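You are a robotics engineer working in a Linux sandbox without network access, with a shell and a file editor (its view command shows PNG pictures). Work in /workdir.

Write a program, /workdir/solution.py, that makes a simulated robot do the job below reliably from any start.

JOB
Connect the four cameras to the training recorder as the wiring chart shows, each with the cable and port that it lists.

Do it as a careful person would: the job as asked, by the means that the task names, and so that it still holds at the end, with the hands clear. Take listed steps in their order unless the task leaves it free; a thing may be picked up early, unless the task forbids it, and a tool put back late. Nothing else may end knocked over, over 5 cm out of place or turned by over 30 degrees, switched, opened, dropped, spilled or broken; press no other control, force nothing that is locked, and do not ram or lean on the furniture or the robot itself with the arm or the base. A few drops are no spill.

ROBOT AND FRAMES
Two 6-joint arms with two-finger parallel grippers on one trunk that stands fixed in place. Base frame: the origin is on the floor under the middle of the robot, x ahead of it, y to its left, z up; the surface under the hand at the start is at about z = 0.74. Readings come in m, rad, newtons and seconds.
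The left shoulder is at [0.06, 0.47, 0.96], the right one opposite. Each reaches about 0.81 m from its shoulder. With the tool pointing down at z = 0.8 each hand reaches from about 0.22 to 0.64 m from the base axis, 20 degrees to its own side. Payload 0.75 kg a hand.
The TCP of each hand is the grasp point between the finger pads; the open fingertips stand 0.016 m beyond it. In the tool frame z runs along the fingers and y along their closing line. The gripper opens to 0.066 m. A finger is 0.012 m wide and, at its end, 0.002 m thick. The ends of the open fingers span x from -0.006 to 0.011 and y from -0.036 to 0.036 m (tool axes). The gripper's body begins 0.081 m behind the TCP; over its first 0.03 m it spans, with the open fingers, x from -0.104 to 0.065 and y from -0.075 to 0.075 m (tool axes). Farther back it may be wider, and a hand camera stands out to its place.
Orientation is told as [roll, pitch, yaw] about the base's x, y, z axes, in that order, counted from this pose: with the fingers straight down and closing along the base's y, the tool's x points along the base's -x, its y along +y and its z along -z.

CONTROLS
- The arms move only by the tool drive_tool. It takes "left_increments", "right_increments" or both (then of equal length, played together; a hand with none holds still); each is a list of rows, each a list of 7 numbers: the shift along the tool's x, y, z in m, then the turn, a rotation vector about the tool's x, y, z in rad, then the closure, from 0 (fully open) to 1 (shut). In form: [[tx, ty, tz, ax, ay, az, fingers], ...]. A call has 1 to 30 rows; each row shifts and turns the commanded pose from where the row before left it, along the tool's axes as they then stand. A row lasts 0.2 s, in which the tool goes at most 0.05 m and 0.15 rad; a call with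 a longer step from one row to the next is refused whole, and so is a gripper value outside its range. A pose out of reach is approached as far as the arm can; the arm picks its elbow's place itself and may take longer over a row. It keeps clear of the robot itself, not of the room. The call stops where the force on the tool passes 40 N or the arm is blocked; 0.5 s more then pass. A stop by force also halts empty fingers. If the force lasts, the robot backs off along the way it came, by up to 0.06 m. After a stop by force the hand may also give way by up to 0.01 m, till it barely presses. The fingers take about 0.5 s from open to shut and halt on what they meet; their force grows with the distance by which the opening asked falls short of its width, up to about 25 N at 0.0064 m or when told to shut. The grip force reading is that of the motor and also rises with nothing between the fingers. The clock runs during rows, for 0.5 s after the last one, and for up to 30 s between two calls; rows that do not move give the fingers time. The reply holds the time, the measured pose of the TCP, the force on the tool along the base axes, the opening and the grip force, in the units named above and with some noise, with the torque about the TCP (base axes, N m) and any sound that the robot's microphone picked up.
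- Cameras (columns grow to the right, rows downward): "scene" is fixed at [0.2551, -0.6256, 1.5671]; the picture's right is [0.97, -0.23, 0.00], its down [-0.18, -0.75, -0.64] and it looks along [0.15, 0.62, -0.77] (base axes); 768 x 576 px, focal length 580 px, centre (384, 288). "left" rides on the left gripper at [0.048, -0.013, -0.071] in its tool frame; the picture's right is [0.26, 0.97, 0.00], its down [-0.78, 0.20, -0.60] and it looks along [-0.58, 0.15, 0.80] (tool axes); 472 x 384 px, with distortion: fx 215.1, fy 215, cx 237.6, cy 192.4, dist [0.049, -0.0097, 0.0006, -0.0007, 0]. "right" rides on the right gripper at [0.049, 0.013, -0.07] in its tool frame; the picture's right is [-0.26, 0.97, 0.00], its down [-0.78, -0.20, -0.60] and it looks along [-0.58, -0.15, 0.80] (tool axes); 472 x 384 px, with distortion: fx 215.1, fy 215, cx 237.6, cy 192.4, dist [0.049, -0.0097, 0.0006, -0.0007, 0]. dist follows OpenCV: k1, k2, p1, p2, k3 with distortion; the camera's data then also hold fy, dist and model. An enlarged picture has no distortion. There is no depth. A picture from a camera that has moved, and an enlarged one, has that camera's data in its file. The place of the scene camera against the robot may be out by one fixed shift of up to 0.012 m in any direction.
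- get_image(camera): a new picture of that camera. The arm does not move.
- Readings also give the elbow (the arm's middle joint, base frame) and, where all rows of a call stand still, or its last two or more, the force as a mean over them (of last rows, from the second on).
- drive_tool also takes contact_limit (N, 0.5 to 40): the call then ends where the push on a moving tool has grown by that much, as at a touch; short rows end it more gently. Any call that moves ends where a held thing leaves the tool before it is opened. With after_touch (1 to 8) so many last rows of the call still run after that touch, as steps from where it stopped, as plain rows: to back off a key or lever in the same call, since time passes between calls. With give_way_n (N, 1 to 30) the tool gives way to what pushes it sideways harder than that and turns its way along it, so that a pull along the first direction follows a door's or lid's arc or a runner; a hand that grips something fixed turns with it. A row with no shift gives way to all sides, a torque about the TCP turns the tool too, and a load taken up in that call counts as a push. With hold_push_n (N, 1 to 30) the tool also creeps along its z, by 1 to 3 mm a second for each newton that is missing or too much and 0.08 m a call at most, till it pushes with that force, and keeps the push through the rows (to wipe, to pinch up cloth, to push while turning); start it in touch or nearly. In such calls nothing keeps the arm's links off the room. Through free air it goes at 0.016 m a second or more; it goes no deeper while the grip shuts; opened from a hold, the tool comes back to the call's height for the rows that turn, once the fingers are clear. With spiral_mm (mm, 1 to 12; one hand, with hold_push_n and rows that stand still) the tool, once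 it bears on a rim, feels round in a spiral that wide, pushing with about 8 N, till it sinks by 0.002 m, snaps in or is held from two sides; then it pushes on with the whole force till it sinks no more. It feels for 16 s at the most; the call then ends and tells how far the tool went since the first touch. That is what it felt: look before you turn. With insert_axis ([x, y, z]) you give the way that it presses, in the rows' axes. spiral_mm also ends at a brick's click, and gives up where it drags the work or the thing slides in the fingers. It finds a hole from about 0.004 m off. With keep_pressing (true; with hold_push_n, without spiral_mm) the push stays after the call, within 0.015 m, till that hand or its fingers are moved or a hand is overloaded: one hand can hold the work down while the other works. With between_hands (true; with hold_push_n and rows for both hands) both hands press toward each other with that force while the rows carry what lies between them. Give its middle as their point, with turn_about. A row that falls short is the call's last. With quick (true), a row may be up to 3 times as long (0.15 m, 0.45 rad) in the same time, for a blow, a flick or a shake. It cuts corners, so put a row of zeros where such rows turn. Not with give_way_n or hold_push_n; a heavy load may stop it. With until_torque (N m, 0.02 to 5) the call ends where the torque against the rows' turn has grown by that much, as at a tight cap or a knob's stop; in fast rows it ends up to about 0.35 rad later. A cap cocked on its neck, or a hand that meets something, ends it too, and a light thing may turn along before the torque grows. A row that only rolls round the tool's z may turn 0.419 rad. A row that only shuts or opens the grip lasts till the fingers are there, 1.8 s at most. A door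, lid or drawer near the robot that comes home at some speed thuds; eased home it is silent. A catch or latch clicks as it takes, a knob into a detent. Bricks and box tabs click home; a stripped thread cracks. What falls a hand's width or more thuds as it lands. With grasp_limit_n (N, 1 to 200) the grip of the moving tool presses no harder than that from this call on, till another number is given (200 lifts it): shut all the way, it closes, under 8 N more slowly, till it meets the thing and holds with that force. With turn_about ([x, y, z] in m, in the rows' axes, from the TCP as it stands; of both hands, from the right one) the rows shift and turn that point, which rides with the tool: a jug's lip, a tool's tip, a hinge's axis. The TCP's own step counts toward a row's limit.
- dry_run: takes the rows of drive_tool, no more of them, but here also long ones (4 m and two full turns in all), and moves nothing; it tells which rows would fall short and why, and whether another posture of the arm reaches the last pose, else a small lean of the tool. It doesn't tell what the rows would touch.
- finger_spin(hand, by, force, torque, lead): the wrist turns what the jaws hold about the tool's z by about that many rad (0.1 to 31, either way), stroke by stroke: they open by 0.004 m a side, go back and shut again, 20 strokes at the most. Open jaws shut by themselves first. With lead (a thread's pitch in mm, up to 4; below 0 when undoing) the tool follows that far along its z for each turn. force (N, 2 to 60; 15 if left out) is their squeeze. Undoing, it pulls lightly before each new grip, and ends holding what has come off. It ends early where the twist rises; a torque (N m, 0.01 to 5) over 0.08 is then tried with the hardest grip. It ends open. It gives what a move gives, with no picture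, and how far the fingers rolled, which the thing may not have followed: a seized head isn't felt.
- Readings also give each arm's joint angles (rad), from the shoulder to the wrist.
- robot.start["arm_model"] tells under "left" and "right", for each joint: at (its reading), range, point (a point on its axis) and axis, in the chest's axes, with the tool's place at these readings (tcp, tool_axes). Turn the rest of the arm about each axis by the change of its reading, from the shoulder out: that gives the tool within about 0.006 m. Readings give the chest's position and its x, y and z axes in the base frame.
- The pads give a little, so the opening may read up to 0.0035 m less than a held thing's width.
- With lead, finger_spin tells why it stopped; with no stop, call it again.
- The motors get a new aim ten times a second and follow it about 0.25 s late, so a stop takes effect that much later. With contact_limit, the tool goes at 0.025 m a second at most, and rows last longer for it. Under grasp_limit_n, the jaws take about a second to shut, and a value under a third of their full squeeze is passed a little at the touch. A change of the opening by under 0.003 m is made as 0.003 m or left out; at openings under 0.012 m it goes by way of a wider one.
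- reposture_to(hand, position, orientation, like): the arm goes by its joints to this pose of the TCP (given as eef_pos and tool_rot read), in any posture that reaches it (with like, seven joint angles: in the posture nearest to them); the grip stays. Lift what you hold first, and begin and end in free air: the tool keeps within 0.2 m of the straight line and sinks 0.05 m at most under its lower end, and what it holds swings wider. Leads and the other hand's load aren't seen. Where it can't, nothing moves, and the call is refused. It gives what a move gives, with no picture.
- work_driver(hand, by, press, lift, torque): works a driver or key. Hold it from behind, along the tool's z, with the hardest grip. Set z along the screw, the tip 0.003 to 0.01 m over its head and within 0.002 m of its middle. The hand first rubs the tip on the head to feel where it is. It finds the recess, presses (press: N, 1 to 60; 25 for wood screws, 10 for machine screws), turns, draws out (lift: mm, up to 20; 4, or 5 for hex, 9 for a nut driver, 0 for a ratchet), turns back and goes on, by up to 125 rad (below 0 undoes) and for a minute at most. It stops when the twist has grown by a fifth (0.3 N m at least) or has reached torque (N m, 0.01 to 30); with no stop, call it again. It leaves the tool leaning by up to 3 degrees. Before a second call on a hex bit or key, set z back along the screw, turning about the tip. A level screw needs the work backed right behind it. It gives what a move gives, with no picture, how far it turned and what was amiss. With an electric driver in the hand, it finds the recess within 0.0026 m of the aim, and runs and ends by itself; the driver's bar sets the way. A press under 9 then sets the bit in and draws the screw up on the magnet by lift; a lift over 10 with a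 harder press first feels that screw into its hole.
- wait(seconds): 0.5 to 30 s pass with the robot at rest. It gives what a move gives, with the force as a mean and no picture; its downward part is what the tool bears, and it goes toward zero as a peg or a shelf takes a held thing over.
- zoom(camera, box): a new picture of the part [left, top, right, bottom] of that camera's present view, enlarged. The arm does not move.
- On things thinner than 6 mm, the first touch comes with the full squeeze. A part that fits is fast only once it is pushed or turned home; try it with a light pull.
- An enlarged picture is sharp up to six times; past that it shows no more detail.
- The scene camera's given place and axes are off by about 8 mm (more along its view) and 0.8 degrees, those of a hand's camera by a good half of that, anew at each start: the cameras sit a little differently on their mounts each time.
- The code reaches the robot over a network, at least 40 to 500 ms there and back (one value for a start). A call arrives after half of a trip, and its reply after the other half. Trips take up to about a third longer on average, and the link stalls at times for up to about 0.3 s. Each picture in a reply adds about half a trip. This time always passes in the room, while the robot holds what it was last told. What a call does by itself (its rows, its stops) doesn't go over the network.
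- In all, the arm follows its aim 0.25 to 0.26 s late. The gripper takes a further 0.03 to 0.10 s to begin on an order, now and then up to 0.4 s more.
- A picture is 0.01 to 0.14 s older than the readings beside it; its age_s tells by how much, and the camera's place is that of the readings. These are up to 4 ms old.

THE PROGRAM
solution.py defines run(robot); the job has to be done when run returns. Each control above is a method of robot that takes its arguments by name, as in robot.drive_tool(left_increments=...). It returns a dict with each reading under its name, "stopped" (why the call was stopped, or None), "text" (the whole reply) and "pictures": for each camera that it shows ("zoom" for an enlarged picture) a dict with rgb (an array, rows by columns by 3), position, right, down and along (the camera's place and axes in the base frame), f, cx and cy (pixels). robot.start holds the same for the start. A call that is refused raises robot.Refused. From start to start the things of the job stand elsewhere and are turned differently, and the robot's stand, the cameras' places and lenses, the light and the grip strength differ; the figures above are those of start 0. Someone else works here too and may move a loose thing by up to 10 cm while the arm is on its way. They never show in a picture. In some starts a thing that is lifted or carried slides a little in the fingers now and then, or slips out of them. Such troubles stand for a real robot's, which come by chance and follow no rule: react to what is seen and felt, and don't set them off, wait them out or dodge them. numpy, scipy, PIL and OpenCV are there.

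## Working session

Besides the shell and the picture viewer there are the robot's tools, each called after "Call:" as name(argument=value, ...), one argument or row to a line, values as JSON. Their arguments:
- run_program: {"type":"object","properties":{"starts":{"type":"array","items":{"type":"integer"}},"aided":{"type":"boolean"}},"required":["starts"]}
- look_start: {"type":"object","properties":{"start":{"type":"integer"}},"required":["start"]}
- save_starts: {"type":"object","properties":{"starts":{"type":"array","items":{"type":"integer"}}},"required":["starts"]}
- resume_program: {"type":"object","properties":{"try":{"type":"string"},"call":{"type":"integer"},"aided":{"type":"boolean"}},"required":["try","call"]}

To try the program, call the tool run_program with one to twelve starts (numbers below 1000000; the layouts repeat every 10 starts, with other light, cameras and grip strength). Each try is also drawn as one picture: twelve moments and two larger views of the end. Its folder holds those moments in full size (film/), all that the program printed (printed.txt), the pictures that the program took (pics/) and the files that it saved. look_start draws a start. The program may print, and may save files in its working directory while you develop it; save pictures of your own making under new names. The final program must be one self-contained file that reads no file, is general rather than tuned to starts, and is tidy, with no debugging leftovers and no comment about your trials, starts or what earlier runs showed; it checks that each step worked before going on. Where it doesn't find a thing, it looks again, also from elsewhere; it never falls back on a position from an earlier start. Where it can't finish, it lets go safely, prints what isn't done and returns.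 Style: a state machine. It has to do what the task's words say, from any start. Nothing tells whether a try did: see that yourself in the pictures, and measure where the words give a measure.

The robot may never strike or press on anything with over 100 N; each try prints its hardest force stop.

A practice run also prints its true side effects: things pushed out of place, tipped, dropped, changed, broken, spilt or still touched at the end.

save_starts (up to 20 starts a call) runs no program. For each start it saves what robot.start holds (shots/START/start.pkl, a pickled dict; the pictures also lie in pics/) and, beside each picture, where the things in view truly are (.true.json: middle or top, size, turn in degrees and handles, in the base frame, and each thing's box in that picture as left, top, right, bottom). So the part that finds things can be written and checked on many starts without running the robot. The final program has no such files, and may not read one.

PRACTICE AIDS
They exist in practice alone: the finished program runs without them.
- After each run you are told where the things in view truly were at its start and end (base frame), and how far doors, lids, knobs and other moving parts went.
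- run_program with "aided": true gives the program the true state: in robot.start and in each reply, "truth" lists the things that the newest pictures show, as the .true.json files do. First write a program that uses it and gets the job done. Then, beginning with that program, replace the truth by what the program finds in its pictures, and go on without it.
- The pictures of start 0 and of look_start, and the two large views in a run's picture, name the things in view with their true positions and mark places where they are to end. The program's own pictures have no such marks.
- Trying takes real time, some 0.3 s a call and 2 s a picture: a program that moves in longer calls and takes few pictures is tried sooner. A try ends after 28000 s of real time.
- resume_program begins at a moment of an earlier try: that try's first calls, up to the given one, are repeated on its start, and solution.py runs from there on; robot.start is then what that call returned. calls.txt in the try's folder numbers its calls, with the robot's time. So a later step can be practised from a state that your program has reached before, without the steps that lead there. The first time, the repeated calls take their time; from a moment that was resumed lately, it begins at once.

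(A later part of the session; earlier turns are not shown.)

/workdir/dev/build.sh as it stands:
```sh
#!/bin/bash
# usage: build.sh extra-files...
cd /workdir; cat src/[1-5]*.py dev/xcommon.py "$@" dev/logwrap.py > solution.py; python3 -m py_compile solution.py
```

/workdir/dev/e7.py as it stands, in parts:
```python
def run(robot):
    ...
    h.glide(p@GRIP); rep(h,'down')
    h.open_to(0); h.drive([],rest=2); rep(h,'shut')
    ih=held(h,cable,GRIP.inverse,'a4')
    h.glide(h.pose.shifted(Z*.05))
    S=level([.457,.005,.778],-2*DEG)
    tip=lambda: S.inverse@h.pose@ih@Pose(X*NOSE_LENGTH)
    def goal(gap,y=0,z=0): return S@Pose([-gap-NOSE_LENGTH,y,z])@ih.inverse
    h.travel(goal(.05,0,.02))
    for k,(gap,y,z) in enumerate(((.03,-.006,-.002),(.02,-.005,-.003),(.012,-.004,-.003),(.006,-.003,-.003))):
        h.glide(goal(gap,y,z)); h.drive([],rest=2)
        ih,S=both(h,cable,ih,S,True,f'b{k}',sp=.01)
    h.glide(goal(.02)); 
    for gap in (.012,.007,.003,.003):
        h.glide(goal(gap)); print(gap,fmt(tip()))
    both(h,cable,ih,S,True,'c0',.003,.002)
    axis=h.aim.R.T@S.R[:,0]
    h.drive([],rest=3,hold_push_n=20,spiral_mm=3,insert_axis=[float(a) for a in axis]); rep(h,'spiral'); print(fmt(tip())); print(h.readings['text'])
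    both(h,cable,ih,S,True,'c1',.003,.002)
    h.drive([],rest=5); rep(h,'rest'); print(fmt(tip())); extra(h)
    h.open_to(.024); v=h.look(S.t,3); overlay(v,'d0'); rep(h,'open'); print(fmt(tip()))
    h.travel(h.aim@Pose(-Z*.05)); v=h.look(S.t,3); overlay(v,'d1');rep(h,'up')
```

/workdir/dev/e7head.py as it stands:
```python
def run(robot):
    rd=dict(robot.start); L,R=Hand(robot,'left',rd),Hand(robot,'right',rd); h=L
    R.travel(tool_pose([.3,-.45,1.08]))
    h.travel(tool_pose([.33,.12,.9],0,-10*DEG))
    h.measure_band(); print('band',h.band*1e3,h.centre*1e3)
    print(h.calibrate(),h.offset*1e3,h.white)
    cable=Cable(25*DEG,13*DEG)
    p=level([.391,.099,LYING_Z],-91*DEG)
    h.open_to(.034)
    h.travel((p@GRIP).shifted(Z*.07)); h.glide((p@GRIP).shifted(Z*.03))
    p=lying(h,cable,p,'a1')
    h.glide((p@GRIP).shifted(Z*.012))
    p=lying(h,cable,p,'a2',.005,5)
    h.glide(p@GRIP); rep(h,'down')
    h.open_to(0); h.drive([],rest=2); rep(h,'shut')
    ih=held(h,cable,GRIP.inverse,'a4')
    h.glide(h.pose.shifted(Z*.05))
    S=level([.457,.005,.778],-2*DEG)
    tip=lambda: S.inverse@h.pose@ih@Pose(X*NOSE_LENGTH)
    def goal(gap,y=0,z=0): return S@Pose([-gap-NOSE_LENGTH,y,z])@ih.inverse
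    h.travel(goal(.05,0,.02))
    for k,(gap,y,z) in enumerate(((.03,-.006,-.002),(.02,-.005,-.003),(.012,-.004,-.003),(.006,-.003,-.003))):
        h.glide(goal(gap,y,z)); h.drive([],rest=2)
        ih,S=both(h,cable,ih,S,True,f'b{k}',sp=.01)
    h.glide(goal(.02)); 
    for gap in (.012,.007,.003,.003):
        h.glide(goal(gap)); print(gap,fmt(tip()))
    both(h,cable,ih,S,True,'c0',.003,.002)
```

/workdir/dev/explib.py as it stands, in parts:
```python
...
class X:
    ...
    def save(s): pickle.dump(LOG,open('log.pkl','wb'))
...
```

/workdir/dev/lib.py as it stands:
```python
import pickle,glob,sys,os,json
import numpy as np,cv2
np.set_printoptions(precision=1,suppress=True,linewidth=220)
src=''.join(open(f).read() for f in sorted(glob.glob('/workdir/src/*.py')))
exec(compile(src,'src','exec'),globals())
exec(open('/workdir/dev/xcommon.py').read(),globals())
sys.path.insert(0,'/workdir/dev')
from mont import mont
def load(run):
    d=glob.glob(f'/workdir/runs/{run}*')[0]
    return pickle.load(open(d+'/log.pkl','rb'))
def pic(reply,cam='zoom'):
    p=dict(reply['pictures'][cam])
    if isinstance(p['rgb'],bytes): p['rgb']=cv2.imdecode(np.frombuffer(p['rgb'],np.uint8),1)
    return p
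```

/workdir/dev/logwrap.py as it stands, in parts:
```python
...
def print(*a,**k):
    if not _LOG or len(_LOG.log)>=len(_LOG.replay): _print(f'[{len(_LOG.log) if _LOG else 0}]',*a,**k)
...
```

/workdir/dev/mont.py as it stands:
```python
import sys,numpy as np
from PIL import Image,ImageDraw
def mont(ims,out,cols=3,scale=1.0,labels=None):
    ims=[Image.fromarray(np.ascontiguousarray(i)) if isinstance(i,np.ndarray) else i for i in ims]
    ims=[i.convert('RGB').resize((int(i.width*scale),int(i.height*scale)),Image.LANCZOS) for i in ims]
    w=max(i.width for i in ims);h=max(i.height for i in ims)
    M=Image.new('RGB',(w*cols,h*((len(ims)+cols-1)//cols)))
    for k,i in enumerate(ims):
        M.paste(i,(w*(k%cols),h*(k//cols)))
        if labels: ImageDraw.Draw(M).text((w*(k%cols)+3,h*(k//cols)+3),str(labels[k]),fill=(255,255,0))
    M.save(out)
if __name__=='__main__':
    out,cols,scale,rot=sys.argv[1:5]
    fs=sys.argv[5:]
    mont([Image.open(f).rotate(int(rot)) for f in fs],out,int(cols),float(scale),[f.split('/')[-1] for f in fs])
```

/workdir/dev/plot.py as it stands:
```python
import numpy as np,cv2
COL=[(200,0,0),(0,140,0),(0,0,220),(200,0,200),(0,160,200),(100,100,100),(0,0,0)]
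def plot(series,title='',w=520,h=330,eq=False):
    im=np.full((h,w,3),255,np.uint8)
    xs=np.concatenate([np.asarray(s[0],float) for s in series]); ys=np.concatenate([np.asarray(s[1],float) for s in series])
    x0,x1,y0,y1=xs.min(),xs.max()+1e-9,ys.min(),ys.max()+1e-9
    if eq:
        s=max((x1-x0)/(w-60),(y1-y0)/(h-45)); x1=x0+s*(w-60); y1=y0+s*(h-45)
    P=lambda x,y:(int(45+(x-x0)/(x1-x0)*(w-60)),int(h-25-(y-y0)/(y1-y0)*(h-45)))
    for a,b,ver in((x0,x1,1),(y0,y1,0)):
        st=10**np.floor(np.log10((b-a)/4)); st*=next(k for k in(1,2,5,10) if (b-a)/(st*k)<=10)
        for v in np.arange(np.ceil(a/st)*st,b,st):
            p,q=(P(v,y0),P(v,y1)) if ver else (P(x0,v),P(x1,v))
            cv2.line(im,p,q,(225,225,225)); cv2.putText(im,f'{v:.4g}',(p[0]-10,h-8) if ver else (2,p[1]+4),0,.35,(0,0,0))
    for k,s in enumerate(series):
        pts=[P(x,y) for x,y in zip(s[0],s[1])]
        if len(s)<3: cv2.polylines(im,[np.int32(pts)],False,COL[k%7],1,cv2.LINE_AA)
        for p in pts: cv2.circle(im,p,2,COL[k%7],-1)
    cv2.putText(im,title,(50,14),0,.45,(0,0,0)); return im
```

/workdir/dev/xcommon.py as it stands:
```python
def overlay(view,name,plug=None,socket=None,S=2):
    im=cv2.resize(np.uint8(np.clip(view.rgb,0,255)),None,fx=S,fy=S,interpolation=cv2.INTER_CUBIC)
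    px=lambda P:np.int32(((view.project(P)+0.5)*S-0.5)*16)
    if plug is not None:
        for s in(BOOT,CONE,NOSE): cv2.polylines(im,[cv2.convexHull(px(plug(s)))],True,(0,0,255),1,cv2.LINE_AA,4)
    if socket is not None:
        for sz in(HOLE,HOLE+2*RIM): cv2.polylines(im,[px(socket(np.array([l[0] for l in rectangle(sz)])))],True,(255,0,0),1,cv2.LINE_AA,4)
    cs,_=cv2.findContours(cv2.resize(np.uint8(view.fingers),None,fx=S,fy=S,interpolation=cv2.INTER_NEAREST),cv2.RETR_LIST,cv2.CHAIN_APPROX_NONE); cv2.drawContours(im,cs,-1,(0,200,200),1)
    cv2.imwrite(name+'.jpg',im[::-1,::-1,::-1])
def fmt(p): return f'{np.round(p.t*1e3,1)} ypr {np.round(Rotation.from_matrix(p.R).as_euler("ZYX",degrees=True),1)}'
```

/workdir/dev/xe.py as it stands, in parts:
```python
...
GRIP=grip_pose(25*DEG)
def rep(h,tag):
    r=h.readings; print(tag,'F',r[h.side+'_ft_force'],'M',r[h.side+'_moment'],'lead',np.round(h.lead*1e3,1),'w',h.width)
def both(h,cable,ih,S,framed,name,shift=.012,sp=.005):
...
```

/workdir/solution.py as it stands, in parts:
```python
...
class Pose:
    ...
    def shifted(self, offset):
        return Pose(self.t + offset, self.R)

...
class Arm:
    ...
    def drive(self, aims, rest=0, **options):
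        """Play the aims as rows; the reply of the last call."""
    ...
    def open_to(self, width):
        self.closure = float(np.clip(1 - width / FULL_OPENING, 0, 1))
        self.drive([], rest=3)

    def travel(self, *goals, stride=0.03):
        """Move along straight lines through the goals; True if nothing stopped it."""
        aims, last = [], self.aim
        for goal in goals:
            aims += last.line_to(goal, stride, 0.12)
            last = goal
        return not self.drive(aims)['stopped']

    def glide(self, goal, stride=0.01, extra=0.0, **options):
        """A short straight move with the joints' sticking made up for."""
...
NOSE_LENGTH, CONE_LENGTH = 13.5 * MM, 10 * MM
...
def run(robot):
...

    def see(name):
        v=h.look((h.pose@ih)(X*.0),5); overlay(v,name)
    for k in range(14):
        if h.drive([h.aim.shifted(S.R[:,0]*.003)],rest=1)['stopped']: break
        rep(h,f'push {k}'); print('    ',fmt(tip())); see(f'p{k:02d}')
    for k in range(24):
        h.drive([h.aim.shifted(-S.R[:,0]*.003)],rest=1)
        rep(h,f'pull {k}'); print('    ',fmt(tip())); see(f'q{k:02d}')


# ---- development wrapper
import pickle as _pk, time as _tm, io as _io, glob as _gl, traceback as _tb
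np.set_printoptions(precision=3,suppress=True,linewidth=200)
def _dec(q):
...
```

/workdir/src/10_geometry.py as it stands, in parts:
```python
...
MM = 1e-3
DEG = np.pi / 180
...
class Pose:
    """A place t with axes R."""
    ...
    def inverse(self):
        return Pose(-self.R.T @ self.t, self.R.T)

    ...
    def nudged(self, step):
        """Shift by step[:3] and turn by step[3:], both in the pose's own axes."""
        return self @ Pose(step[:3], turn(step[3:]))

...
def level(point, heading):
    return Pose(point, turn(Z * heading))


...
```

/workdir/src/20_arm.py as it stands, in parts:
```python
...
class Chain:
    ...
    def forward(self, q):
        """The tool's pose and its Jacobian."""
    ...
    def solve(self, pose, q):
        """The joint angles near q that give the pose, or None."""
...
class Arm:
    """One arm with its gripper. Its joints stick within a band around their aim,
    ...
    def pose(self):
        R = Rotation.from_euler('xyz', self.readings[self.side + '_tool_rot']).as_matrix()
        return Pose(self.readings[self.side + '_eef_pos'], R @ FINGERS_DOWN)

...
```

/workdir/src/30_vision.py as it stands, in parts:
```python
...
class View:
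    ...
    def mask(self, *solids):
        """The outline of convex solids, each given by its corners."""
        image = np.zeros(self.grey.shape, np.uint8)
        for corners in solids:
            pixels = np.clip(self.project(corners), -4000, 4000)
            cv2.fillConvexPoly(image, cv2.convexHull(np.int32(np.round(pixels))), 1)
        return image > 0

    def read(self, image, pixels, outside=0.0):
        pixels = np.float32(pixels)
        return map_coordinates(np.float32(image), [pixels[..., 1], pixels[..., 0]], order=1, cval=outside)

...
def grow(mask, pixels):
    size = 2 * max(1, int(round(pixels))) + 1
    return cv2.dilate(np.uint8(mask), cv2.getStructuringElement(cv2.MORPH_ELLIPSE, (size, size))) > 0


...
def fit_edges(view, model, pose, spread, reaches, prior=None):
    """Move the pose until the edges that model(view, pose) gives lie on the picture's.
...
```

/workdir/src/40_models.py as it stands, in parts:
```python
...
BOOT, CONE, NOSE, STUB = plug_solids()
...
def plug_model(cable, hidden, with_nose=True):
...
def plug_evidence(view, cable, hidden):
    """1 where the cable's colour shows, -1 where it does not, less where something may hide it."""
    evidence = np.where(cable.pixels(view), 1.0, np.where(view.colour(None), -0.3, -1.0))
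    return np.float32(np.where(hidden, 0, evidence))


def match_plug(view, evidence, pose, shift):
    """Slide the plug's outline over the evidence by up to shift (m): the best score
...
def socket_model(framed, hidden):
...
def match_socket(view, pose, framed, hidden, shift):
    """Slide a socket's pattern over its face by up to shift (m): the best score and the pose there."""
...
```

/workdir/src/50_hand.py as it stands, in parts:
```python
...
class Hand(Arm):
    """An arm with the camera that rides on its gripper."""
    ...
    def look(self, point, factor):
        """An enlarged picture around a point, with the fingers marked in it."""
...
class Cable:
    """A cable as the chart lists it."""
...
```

```bash
cd /workdir; head -48 runs/010*/printed.txt | cut -c1-170; python3 dev/mont.py /tmp/m.png 5 0.33 0 runs/010_start0/p*.jpg runs/010_start0/q0[0-5].jpg
```

```text
[39] c0 plug 112 0.82 [-0.9 -0.   1.1] ypr [-0.5 -0.   0.1] | sock 0.72 66 1.0 [458.3   6.  777.5] ypr [-1.7 -1.1 -0.7] | tip [-2.8 -0.8  1.3] ypr [ 0.1 -0.  -0.2]
[40] push 0 F [-10.1, 15.3, 2.6] M [-0.26, -0.13, -0.17] lead [-3.  10.  -6.1  0.6  0.   2.7] w 0.0129
[40]      [ 1.  -0.4  1.1] ypr [ 0.2 -0.1 -0. ]
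[42] push 1 F [-9.9, 15.2, 2.5] M [-0.26, -0.16, -0.17] lead [-3.9 11.6 -9.3  3.8  1.8 -0.7] w 0.0129
[42]      [ 3.7 -0.3  1.3] ypr [ 0.2 -0.2 -0. ]
[44] push 2 F [-11.2, 16.0, 2.8] M [-0.27, -0.13, -0.17] lead [-6.5  9.  -8.  -0.3  1.  -0.1] w 0.0129
[44]      [ 4.9 -1.4 -0.1] ypr [ 0.2  0.  -0. ]
[46] push 3 F [-12.6, 16.3, 2.5] M [-0.28, -0.15, -0.15] lead [-11.    8.9 -10.6  -2.    0.6  -2.3] w 0.0129
[46]      [ 5.1 -2.5 -1.2] ypr [0.1 0.2 0. ]
[48] push 4 F [-16.4, 17.5, 4.3] M [-0.23, -0.11, -0.13] lead [-15.4   7.8 -10.4  -6.8  -2.2  -1.9] w 0.0129
[48]      [ 5.1 -3.9 -2.3] ypr [-0.   0.5  0.1]
[50] push 5 F [-18.5, 18.5, 3.4] M [-0.2, -0.18, -0.14] lead [-19.9   7.5 -10.5 -11.6  -5.4  -1.5] w 0.0129
[50]      [ 5.1 -5.3 -3.1] ypr [-0.1  0.8  0.1]
[52] push 6 F [-20.4, 18.9, 4.7] M [-0.21, -0.12, -0.12] lead [-24.4   8.3 -15.4 -12.2  -3.1  -4. ] w 0.0129
[52]      [ 5.3 -6.6 -4.1] ypr [-0.3  0.9  0.1]
[54] push 7 F [-23.2, 21.0, 4.2] M [-0.17, -0.15, -0.09] lead [-29.3   5.3 -11.4 -16.2 -10.4  -3.1] w 0.0129
[54]      [ 5.4 -8.1 -5.2] ypr [-0.3  1.2  0.3]
[56] push 8 F [-24.4, 20.9, 5.9] M [-0.19, -0.15, -0.14] lead [-32.6   5.7 -13.5 -22.8 -10.1  -2.1] w 0.0129
[56]      [ 5.5 -9.5 -6.2] ypr [-0.5  1.5  0.2]
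[58] push 9 F [-27.8, 22.4, 5.7] M [-0.16, -0.15, -0.07] lead [-37.2   4.2 -12.  -24.9 -13.7  -4.2] w 0.0129
[58]      [  5.9 -11.1  -6.9] ypr [-0.5  1.7  0.2]
[60] push 10 F [-29.8, 23.9, 6.6] M [-0.11, -0.15, -0.09] lead [-41.8   4.3 -14.  -27.7 -15.4  -5.8] w 0.0129
[60]      [  5.9 -12.4  -7.8] ypr [-0.6  1.9  0.3]
[62]    [stopped] stopped in row 2 (left hand): the force on the tool passed its limit at 40 N (the readings are from after the 
[63] pull 0 F [7.9, -14.0, -2.2] M [0.27, 0.19, 0.14] lead [ 4.8 -7.6 -1.9 -0.9 -0.1  1.7] w 0.0129
[63]      [  3.  -10.  -15.5] ypr [-0.5  2.4  1. ]
[65] pull 1 F [8.2, -11.9, -4.3] M [0.19, 0.1, 0.04] lead [  4.3 -14.4   0.4  -0.6  -2.3   3.2] w 0.0129
[65]      [ -0.7  -9.2 -18.9] ypr [-0.6  2.6  1.4]
[67] pull 2 F [11.8, -17.5, -4.2] M [0.24, 0.11, 0.12] lead [  4.8 -17.    1.6   2.8  -1.9   1.2] w 0.0129
[67]      [ -3.   -8.7 -19.8] ypr [-0.5  2.5  1.5]
[69] pull 3 F [11.9, -18.6, -4.3] M [0.3, 0.07, 0.08] lead [  5.1 -18.3   2.9   4.9  -1.2   0.2] w 0.0129
[69]      [ -5.4  -8.8 -19.9] ypr [-0.5  2.4  1.5]
[71] pull 4 F [11.7, -17.1, -4.8] M [0.28, 0.09, 0.1] lead [  5.1 -17.9   1.4   4.6   0.9  -1.8] w 0.0129
[71]      [ -8.5  -8.9 -20. ] ypr [-0.5  2.4  1.4]
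[73] pull 5 F [10.9, -16.8, -4.4] M [0.24, 0.11, 0.13] lead [  5.8 -16.7  -0.4   5.2   0.6   0. ] w 0.0129
[73]      [-11.3  -8.3 -19.9] ypr [-0.5  2.4  1.5]
[75] pull 6 F [10.5, -17.8, -4.3] M [0.25, 0.11, 0.12] lead [  4.9 -14.4  -4.6   5.9   2.   -1.9] w 0.0129
[75]      [-15.   -8.1 -19.7] ypr [-0.5  2.4  1.5]
[77] pull 7 F [9.3, -17.0, -5.4] M [0.21, 0.06, 0.09] lead [  4.3 -17.4   1.5   4.9  -1.1  -0.8] w 0.0129
[77]      [-17.9  -9.  -19.7] ypr [-0.5  2.4  1.5]
[79] pull 8 F [10.8, -16.3, -5.2] M [0.29, 0.12, 0.14] lead [  4.5 -15.3  -3.3   5.6   1.4  -2.1] w 0.0129
[79]      [-21.1  -8.4 -19.8] ypr [-0.5  2.4  1.5]
[81] pull 9 F [10.9, -16.4, -5.0] M [0.31, 0.11, 0.14] lead [  4.6 -15.5  -2.5   5.7  -0.1  -1.8] w 0.0129
[81]      [-24.   -8.2 -19.6] ypr [-0.5  2.4  1.5]
[83] pull 10 F [11.0, -17.1, -4.2] M [0.27, 0.11, 0.1] lead [  4.1 -14.9  -3.7   5.9   0.2  -2.6] w 0.0129
[83]      [-27.3  -8.2 -19.6] ypr [-0.5  2.4  1.5]
[85] pull 11 F [9.7, -15.5, -5.1] M [0.27, 0.12, 0.15] lead [  4.2 -15.4  -2.8   5.7  -0.1  -2.3] w 0.0129
[85]      [-30.2  -8.3 -19.6] ypr [-0.5  2.4  1.5]
```

View /tmp/m.png

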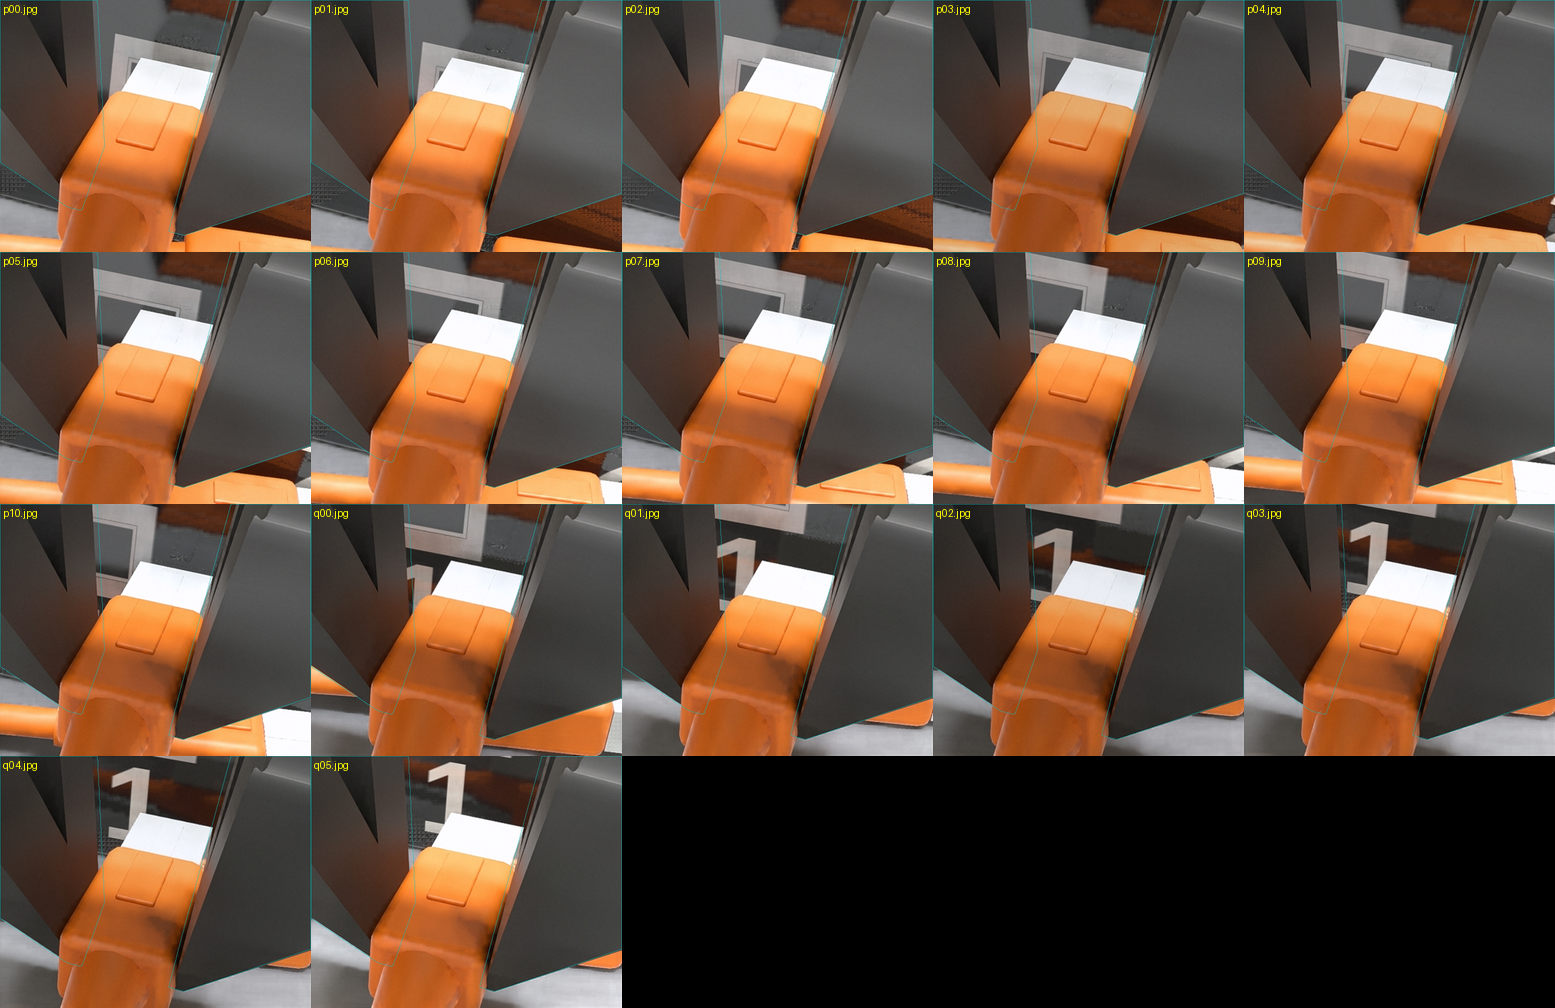

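```bash
cd /workdir/dev; cat > a13.py <<'E'
from lib import *
from plot import plot
T,Ld=[],[]
for run in('007','010','008'):
    start,log=load(run); side='left'
    rd=dict(start); h=Arm(None,side,rd); aim=h.aim
    for i,(n,tag,k,r) in enumerate(log):
        if n!='drive_tool': continue
        rd.update(r)
        for row in k.get(side+'_increments',[]): aim=aim.nudged(np.array(row[:6]))
        if r['stopped']: aim=h.pose; continue
        q=h.joints; J=h.chain.forward(q)[1]
        T.append(-J.T@np.r_[r['left_ft_force'],r['left_moment']]); Ld.append((h.chain.solve(aim,q)-q)*1e3)
T,Ld=np.array(T),np.array(Ld)
mont([plot([(Ld[:,j],T[:,j],'.')],f'j{j} torque vs lead') for j in range(6)],'/tmp/m.png',3)
E
python3 a13.py
cat > a14.py <<'E'
from lib import *
start,log=load('010'); rd=dict(start)
class RB: start=start
h=Hand(RB,'left',rd); h.offset=np.array([-0.799,-0.192,3.129])*MM
exec(open('xe.py').read()); cable=Cable(25*DEG,13*DEG); ih=GRIP.inverse
S=level([.458,.006,.7775],-1.7*DEG)
for i,(n,tag,k,r) in enumerate(log):
    rd.update({a:b for a,b in r.items()})
    if n=='zoom' and 33<=i+1<=66:
        RB.zoom=lambda **k:{'pictures':{'zoom':pic(r)}}
        h.robot=RB; ih,S=both(h,cable,ih,S,True,f'/tmp/o{i+1}',.006,.01)
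E
python3 a14.py | cut -c1-230
```

```text
/tmp/o33 plug 110 0.92 [-0.8 -0.   1. ] ypr [-0.5  0.   0.3] | sock 0.92 100 1.0 [457.8   5.7 777.8] ypr [-1.6 -0.3 -0.5] | tip [-6. -4. -3.] ypr [-0.2 -0.6 -0.3]
/tmp/o39 plug 112 0.82 [-0.9 -0.   1.1] ypr [-0.5 -0.   0.1] | sock 0.72 65 1.0 [459.2   6.2 777.1] ypr [-1.6 -0.3 -0.6] | tip [-3.8 -1.   1.7] ypr [-0.  -0.8 -0.3]
/tmp/o41 plug 146 0.96 [-1.3 -0.1  1.3] ypr [-0.4  0.2  0.1] | sock 0.61 54 0.98 [459.8   6.4 777. ] ypr [-1.7 -0.4 -0.7] | tip [-1.1 -1.6  2.5] ypr [ 0.3 -0.6 -0.3]
/tmp/o43 plug 152 1.0 [-1.4 -0.1  1.3] ypr [-0.4  0.2  0.1] | sock 0.48 51 1.0 [460.1   6.5 776.8] ypr [-1.8 -0.5 -0.7] | tip [ 1.2 -1.4  2.9] ypr [ 0.5 -0.6 -0.3]
/tmp/o45 plug 153 1.0 [-1.3 -0.1  1.3] ypr [-0.4  0.2  0.1] | sock 0.55 49 1.0 [459.6   6.5 777. ] ypr [-1.8 -0.5 -0.6] | tip [ 2.8 -2.7  1.3] ypr [ 0.3 -0.4 -0.3]
/tmp/o47 plug 144 0.95 [-1.3 -0.1  1.3] ypr [-0.4  0.2  0.1] | sock 0.61 55 1.0 [459.7   6.8 776.8] ypr [-1.8 -0.4 -0.7] | tip [ 2.7 -3.7  0.3] ypr [ 0.2 -0.2 -0.2]
/tmp/o49 plug 142 0.93 [-1.5 -0.1  1.4] ypr [-0.3  0.4  0. ] | sock 0.67 61 0.85 [458.7   6.1 777.3] ypr [-1.6 -0.8 -0.5] | tip [ 3.9 -4.8 -1.3] ypr [ 0.1  0.6 -0.4]
/tmp/o51 plug 141 0.93 [-1.3 -0.1  1.3] ypr [-0.4  0.2  0.1] | sock 0.71 66 0.96 [459.6   5.9 776.9] ypr [-1.6 -0.8 -0.6] | tip [ 2.9 -6.1 -1.7] ypr [ 0.   0.6 -0.2]
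/tmp/o53 plug 141 0.93 [-0.8  0.   1. ] ypr [-0.5 -0.   0.1] | sock 0.7 70 1.0 [459.4   6.2 777. ] ypr [-1.6 -0.8 -0.6] | tip [ 3.6 -7.4 -3. ] ypr [-0.3  0.6 -0.2]
/tmp/o55 plug 139 0.91 [-0.9  0.   1.1] ypr [-0.4 -0.   0. ] | sock 0.68 72 1.0 [458.6   6.3 777.4] ypr [-1.6 -0.7 -0.5] | tip [ 4.6 -8.8 -4.4] ypr [-0.5  0.9 -0.1]
/tmp/o57 plug 137 0.9 [-1.  -0.   1.2] ypr [-0.4  0.  -0. ] | sock 0.61 67 1.0 [458.8   6.3 777.3] ypr [-1.6 -0.7 -0.5] | tip [  4.5 -10.2  -5.2] ypr [-0.5  1.1 -0.3]
/tmp/o59 plug 136 0.89 [-0.7  0.1  0.9] ypr [-0.4 -0.2 -0. ] | sock 0.54 56 0.98 [458.4   6.1 777.5] ypr [-1.7 -0.7 -0.3] | tip [  5.3 -11.7  -6.5] ypr [-0.5  1.2 -0.4]
/tmp/o61 plug 137 0.89 [-0.3  0.1  0.8] ypr [-0.4 -0.3 -0.1] | sock 0.48 55 0.95 [458.4   6.  777.7] ypr [-1.6 -0.8 -0.5] | tip [  5.8 -12.7  -7.5] ypr [-0.6  1.4 -0.2]
/tmp/o64 plug 150 0.98 [-1.2 -0.   1.3] ypr [-0.2 -0.3 -0.1] | sock 0.5 61 0.84 [464.4   6.6 774.2] ypr [-1.6 -0.8 -0.6] | tip [ -3.8 -11.2 -11.1] ypr [-0.3  1.8  0.7]
/tmp/o66 plug 153 1.0 [-1.3 -0.   1.4] ypr [-0.2 -0.3 -0. ] | sock 0.48 35 0.61 [463.4   1.9 774.7] ypr [-1.5 -0.7 -0.5] | tip [ -6.6  -6.  -15. ] ypr [-0.4  1.9  0.9]
```

View /tmp/m.png

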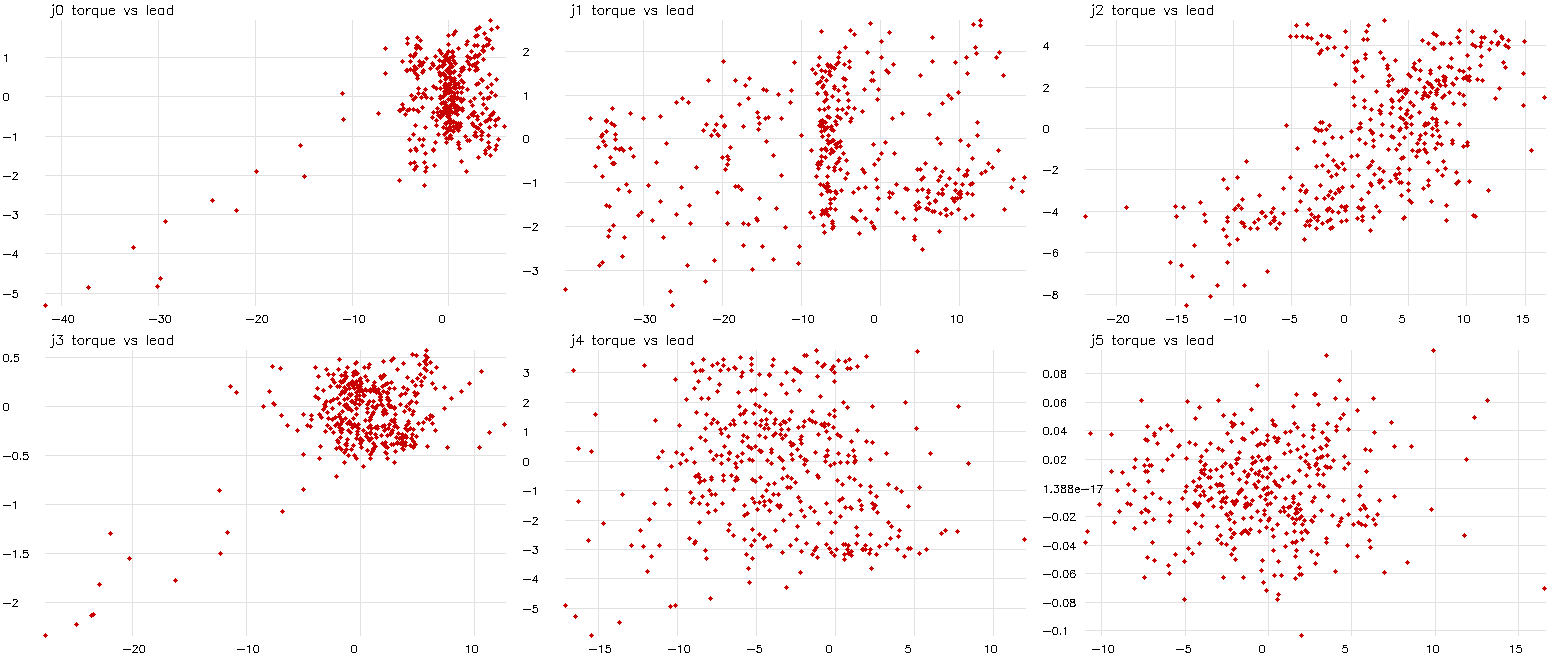

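```bash
cd /workdir/dev; cat > a15.py <<'E'
from lib import *
import lib
start,log=load('009'); rd=dict(start)
class RB: start=start
h=Hand(RB,'left',rd); h.offset=np.array([-0.799,-0.192,3.129])*MM
exec(open('xe.py').read()); cable=Cable(25*DEG,13*DEG); ih=GRIP.inverse
S=level([.458,.006,.7775],-1.7*DEG); P=None
np.set_printoptions(precision=2)
for i,(n,tag,k,r) in enumerate(log):
    rd.update({a:b for a,b in r.items()})
    if n=='zoom' and i+1>=41:
        RB.zoom=lambda **k:{'pictures':{'zoom':pic(r)}}
        h.robot=RB; v=h.look(S.t,3)
        P=P or v.tool@ih
        sc,P=match_plug(v,plug_evidence(v,cable,v.near_finger),P,.006)
        f=fit_edges(v,plug_model(cable,v.near_finger,False),P,[.01]*3+[.03]*3,(14,10,7,5,3,2,2)); P=f.pose
        print(i+1,f.count,f.share,fmt(P))
        hid=v.fingers|grow(v.mask(P(BOOT)),5)
        for dy in (0,-.036):
            s0=P@Pose([.002,dy,0]); s0=Pose(v.camera.t+(s0.t-v.camera.t)*.94,S.R)
            sc,p=match_socket(v,s0,True,hid,.004)
            g=fit_edges(v,socket_model(True,hid),p,[.01]*3+[.01]*3,(6,4,3,2))
            print('  sock',round(sc,2),g.count,fmt(g.pose))
            for s in (1.04,1.05,1.06,1.07,1.08): print('     ',s,P.inverse(v.camera.t+(g.pose.t-v.camera.t)*s)*1e3)
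        overlay(v,f'/tmp/o{i+1}',P,None,3)
E
python3 a15.py | cut -c1-230; python3 - <<'E'
from PIL import Image
Image.open('/tmp/o44.jpg').crop((400,300,1000,900)).resize((900,900)).save('/tmp/m.png')
E
```

```text
41 110 0.9565217391304348 [460.    7.2 775.1] ypr [-0.2 -0.3  0.4]
  sock 0.35 54 [461.8   7.5 776.1] ypr [-1.5 -0.  -0.4]
      1.04 [ 5.22  0.79 -1.22]
      1.05 [ 6.09  0.92 -1.76]
      1.06 [ 6.95  1.05 -2.31]
      1.07 [ 7.81  1.18 -2.86]
      1.08 [ 8.67  1.31 -3.41]
  sock 0.3 32 [465.2 -23.7 773. ] ypr [-1.6 -0.  -0.1]
      1.04 [  8.9  -31.7   -4.19]
      1.05 [  9.79 -31.88  -4.76]
      1.06 [ 10.69 -32.06  -5.34]
      1.07 [ 11.58 -32.25  -5.91]
      1.08 [ 12.48 -32.43  -6.49]
44 134 0.9710144927536232 [459.7   7.1 775.3] ypr [-0.3 -0.3  0.1]
  sock 0.75 92 [459.2   6.8 777.4] ypr [-1.6 -0.3 -0.6]
      1.04 [2.9  0.12 0.05]
      1.05 [ 3.75  0.24 -0.47]
      1.06 [ 4.6   0.37 -0.99]
      1.07 [ 5.44  0.5  -1.51]
      1.08 [ 6.29  0.62 -2.03]
  sock 0.04 0 [456.3 -23.6 779.4] ypr [-1.7  0.   0. ]
      1.04 [  0.15 -31.43   2.14]
      1.05 [  0.97 -31.61   1.64]
      1.06 [  1.79 -31.78   1.14]
      1.07 [  2.61 -31.96   0.64]
      1.08 [  3.44 -32.14   0.14]
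46 89 0.8317757009345794 [460.    6.4 775.5] ypr [-0.2  0.5  0. ]
  sock 0.79 51 [458.3   5.9 779.5] ypr [-1.6 -0.2 -0.2]
      1.04 [2.42 0.05 0.62]
      1.05 [ 3.46  0.17 -0.21]
      1.06 [ 4.5   0.28 -1.04]
      1.07 [ 5.54  0.4  -1.87]
      1.08 [ 6.57  0.52 -2.71]
  sock 0.88 103 [456.9 -28.2 780. ] ypr [-1.7 -0.3 -0.3]
      1.04 [  1.1  -35.47   1.18]
      1.05 [  2.12 -35.7    0.35]
      1.06 [  3.15 -35.92  -0.48]
      1.07 [  4.18 -36.14  -1.3 ]
      1.08 [  5.2  -36.37  -2.13]
```

View /tmp/m.png

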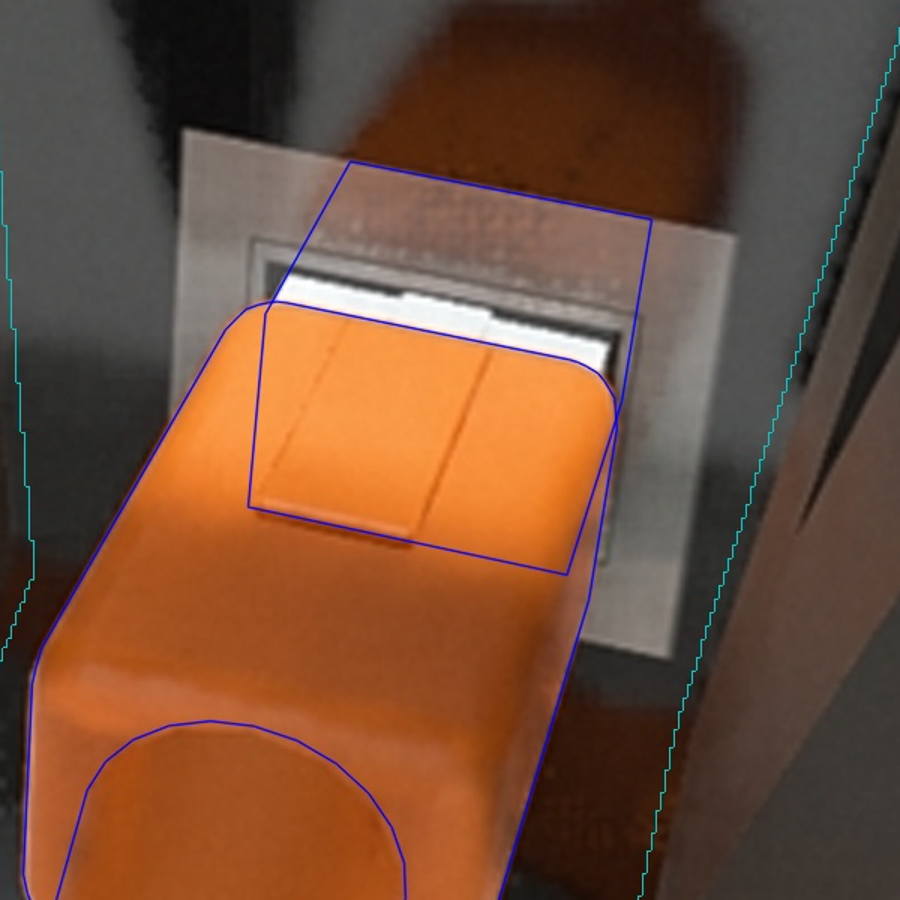

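```bash
cd /workdir; sed -i 's/^HOLE, RIM, FRAME = .*/HOLE, RIM, FRAME = np.array([12.9, 9.05]) * MM, 0.84 * MM, np.array([19.7, 18.15]) * MM/; s/^SOCKET_Z = .*/SOCKET_Z = TABLE_Z + 32 * MM/' src/40_models.py
cat > dev/a16.py <<'E'
from lib import *
start,log=load('010'); side='left'
rd=dict(start); h=Arm(None,side,rd); aim=h.aim
for i,(n,tag,k,r) in enumerate(log):
    if n!='drive_tool': continue
    rd.update(r)
    for row in k.get(side+'_increments',[]): aim=aim.nudged(np.array(row[:6]))
    q=h.joints; J=h.chain.forward(q)[1]
    np.set_printoptions(precision=2)
    if 40<=i+1<=60: print(i+1,-J.T@np.r_[r['left_ft_force'],r['left_moment']],(h.chain.solve(aim,q)-q)*1e3)
print(J)
E
(cd dev; python3 a16.py)
python3 - <<'E'
s=open('/workdir/dev/e7.py').read().split("    both(h,cable,ih,S,True,'c1'")[0]
open('/workdir/dev/e9.py','w').write("REPLAY=('009',40)\n"+s+'''
    def see(name):
        v=h.look((h.pose@ih)(X*.0),6); overlay(v,name)
    see('p')
    for k in range(12):
        if h.drive([h.aim.shifted(S.R[:,0]*.003)],rest=1)['stopped']: break
        rep(h,f'push {k}'); print('    ',fmt(tip())); see(f'p{k:02d}')
        if h.readings['left_ft_force'][0]<-29: break
    for k in range(22):
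        if h.drive([h.aim.shifted(-S.R[:,0]*.003)],rest=1)['stopped']: break
        rep(h,f'pull {k}'); print('    ',fmt(tip())); see(f'q{k:02d}')
        if tip().t[0]<-.003: break
''')
E
dev/build.sh dev/xe.py dev/e9.py; sed -i 's/^HOLE, RIM, FRAME = .*/HOLE, RIM, FRAME = np.array([12.3, 8.6]) * MM, 0.8 * MM, np.array([18.8, 17.3]) * MM/' solution.py
```

```text
40 [ 0.81 -1.28 -4.6  -0.45 -3.02  0.04] [-3.01 10.05 -6.06  0.63  0.05  2.7 ]
42 [ 0.9  -1.28 -4.53 -0.4  -2.99  0.04] [-3.94 11.57 -9.29  3.83  1.78 -0.7 ]
44 [ 0.61 -1.36 -4.85 -0.53 -3.2   0.04] [-6.51  9.05 -7.97 -0.3   1.   -0.06]
46 [ 0.08 -1.71 -5.22 -0.72 -3.34  0.02] [-11.01   8.89 -10.62  -2.05   0.57  -2.3 ]
48 [-1.25 -1.24 -5.61 -1.07 -3.79  0.02] [-15.38   7.8  -10.36  -6.85  -2.23  -1.89]
50 [-1.89 -2.11 -6.46 -1.28 -4.14  0.05] [-19.88   7.46 -10.52 -11.63  -5.43  -1.54]
52 [-2.63 -1.61 -6.46 -1.49 -4.3   0.02] [-24.39   8.29 -15.44 -12.24  -3.1   -4.03]
54 [-3.16 -2.52 -7.58 -1.77 -4.94  0.01] [-29.29   5.3  -11.35 -16.21 -10.41  -3.12]
56 [-3.85 -1.6  -7.16 -1.81 -4.92  0.05] [-32.61   5.74 -13.53 -22.84 -10.09  -2.06]
58 [-4.86 -2.29 -8.12 -2.23 -5.48  0.  ] [-37.21   4.24 -11.98 -24.91 -13.69  -4.24]
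60 [-5.31 -2.23 -8.53 -2.33 -5.91  0.04] [-41.75   4.32 -14.05 -27.65 -15.42  -5.79]
[[-0.47 -0.08 -0.15 -0.14 -0.03  0.  ]
 [-0.3   0.17  0.31 -0.02  0.2   0.  ]
 [-0.   -0.55 -0.29 -0.06 -0.01  0.  ]
 [ 0.    0.9   0.9  -0.36  0.9  -0.4 ]
 [ 0.    0.43  0.43  0.77  0.15 -0.  ]
 [-1.    0.   -0.    0.53  0.4   0.92]]
```

Call:
resume_program(
  try="runs/009_start0",
  call=40,
)

```text
start 0: the program ran to its end; ended at 69 s after 19 calls; force stops 3, the hardest at 40 N; side effects: cw orange cable a is still touched; picture: runs/011_start0/film.png
truly, at the start (base frame, m): red network cable middle [0.344, 0.314, 0.743]; red plug middle [0.255, 0.158, 0.745], turned 163.0 degrees; red plug middle [0.3, 0.13, 0.745], turned 163.0 degrees; green network cable middle [0.372, -0.231, 0.743]; green plug middle [0.349, -0.048, 0.745], turned -2.0 degrees; green plug middle [0.397, -0.049, 0.745], turned -2.0 degrees; orange network cable middle [0.412, 0.3, 0.745]; orange plug middle [0.391, 0.109, 0.745], turned 179.0 degrees; orange plug middle [0.431, 0.128, 0.745], turned 174.0 degrees; purple network cable middle [0.288, -0.235, 0.743]; purple plug middle [0.254, -0.055, 0.745], turned 4.0 degrees; purple plug middle [0.302, -0.051, 0.745], turned 4.0 degrees
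truly, at the end (base frame, m): red network cable middle [0.343, 0.314, 0.743]; red plug middle [0.254, 0.158, 0.745], turned 165.0 degrees; red plug middle [0.299, 0.13, 0.746], turned 163.0 degrees; green network cable middle [0.372, -0.231, 0.743]; green plug middle [0.349, -0.048, 0.745], turned -2.0 degrees; green plug middle [0.397, -0.049, 0.745], turned -2.0 degrees; orange network cable middle [0.365, 0.141, 0.75]; orange plug middle [0.454, 0.014, 0.772], turned -90.0 degrees; orange plug middle [0.457, -0.009, 0.745], turned -170.0 degrees; purple network cable middle [0.288, -0.235, 0.743]; purple plug middle [0.302, -0.051, 0.745], turned 4.0 degrees; teal t-shirt middle [0.321, -0.786, 0.786], its own corners (two of the hem, then the upper outer ends) [[0.364, -0.688, 0.742], [0.345, -0.72, 0.741], [0.281, -0.69, 0.771], [0.296, -0.69, 0.744]], the middle of its top edge [0.3, -0.845, 0.819], 12% lying open
rot: [0.014, -0.421, -0.014]
left_ft_force: [8.5, -14.4, 2.4]
left_mean force: [-16.08, 15.78, 3.63]
left_moment: [0.28, 0.08, 0.12]
left_width: 0.0129
left_grip_force: 25.1
left_joint angles: [0.991, 0.951, 0.0, 1.019, -0.428, 0.983, 1.183]
left_elbow: [0.213, 0.2369, 1.0859]
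right_eef_pos: [0.3015, -0.4502, 1.0793]
right_tool_rot: [0.011, 0.005, -0.002]
right_ft_force: [4.5, 1.4, 4.0]
right_mean force: [1.45, 0.42, 0.0]
right_moment: [-0.04, 0.29, 0.0]
right_width: 0.066
right_grip_force: 0.1
right_joint angles: [0.073, -0.38, 0.0, 1.89, 0.01, 1.637, 0.073]
right_elbow: [0.004, -0.474, 1.2611]
left joints allow a turn about the tool's z of: [4.189, -1.745]
the left tool went since the first touch: [0.0109, 0.0013, -0.0017]
chest position: [-0.0001, 0.0001, 0.9601]
chest axes: [[1.0, 0.0, 0.0001], [0.0, 1.0, 0.0], [-0.0001, 0.0, 1.0]]
stops so far: 1, the hardest at 40 N
stopped in row 3 (left hand): the force on the tool passed its limit at 40 N (the readings are from after the stop); the commanded pose is now the measured one
[42] push 0 F [-7.8, 11.8, 0.7] M [-0.23, -0.23, -0.07] lead [ -3.5  10.1 -19.9  -0.2   9.5  -4.6] w 0.0129
[42]      [15.7  2.  -4. ] ypr [0.6 2.1 1.6]
[44] push 1 F [-12.9, 19.6, -0.6] M [-0.23, -0.12, -0.08] lead [ -5.8  14.9 -26.5  -6.7   6.8  -5.5] w 0.0129
[44]      [15.8  2.  -3.9] ypr [0.7 2.5 1.6]
[46] push 2 F [-19.7, 25.9, 2.8] M [-0.25, -0.15, -0.16] lead [ -9.5  16.3 -28.2  -9.2  -0.9  -7.6] w 0.0129
[46]      [16.   2.  -4.1] ypr [0.8 2.8 1.8]
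[48] push 3 F [-25.3, 29.5, 6.8] M [-0.24, -0.2, -0.1] lead [-12.8  15.9 -26.1 -13.7 -12.1  -7.6] w 0.0129
[48]      [16.2  2.  -4.4] ypr [1.  3.2 2.1]
[50]    [stopped] stopped in row 2 (left hand): the force on the tool passed its limit at 40 N (the readings are from after the 
[51] pull 0 F [7.7, -11.0, 0.3] M [0.16, 0.0, 0.07] lead [ 2.4 -0.4 -1.9  8.2 10.2  1.5] w 0.0129
[51]      [16.1  2.  -4.4] ypr [1.  2.8 2.3]
[53] pull 1 F [13.5, -18.1, -0.6] M [0.21, 0.05, 0.05] lead [ 5.2 -2.4 -0.3 14.3 17.3  3.2] w 0.0129
[53]      [15.9  2.  -4.4] ypr [0.8 2.4 2.2]
[55] pull 2 F [18.5, -21.2, -3.4] M [0.06, 0.06, -0.09] lead [10.1 -2.6 -0.9 15.  25.6 11.5] w 0.0129
[55]      [15.8  2.4 -4.4] ypr [0.4 2.2 2. ]
[57] pull 3 F [21.7, -23.9, -5.0] M [0.13, 0.07, -0.09] lead [13.4 -7.2  7.3 18.2 25.  13.8] w 0.0129
[57]      [15.6  2.6 -4.3] ypr [0.4 2.  2. ]
[59]    [stopped] stopped in row 2 (left hand): the force on the tool passed its limit at 40 N (the readings are from after the
```

```bash
cd /workdir; python3 - <<'E'
s=open('/workdir/dev/e7.py').read().split("    h.glide(goal(.02)); ")[0]
open('/workdir/dev/e10.py','w').write("REPLAY=('009',33)\n"+s+'''
    K=np.array([172,1060,908,50,148,42.])
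    def see(name):
        v=h.look((h.pose@ih)(X*.0),6); overlay(v,name)
    h.glide(goal(.02))
    for gap in (.014,.009,.005,.002):
        h.glide(goal(gap)); print(gap,fmt(tip()))
    both(h,cable,ih,S,True,'c0',.003,.002)
    F=0
    for k in range(24):
        d=tip().t[0]
        T=h.pose; J=h.chain.forward(h.joints)[1]; f=S.R[:,0]*F
        ex=J.T@np.r_[f,np.cross((T@ih)(X*NOSE_LENGTH)-T.t,f)]/K
        if not h.glide(goal(-d-.002),extra=ex+1e-9): break
        rep(h,f'push {k} F{F}'); print('    ',fmt(tip())); see(f'p{k:02d}')
        if tip().t[0]-d<.0008: F+=3
        if np.linalg.norm(h.readings['left_ft_force'])>37: break
    h.glide(h.pose,extra=1e-9); rep(h,'relax'); print(fmt(tip()))
    h.open_to(.024); v=h.look(S.t,5); overlay(v,'d0'); rep(h,'open'); print(fmt(tip()))
    h.travel(h.aim@Pose(-Z*.05)); v=h.look(S.t,3); overlay(v,'d1');rep(h,'up')
''')
E
dev/build.sh dev/xe.py dev/e10.py; sed -i 's/    for k,(gap,y,z) in enumerate/    for k,(gap,y,z) in enumerate/' solution.py; grep -n "class _Log" -A3 solution.py | head -5
```

```text
721:class _Log:
722-    def __init__(s,r): s.r=r; s.start=r.start; s.Refused=r.Refused; s.log=[]; s.replay=[]; s.base=0
723-    def __getattr__(s,n):
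724-        if n.startswith('__'): raise AttributeError(n)
```

```bash
cd /workdir; sed -i '1d' dev/e10.py; sed -i 's/S=level(\[.457,.005,.778\]/S=level([.461,.006,.775]/' dev/e10.py; dev/build.sh dev/xe.py dev/e10.py
```

```text
(no output)
```

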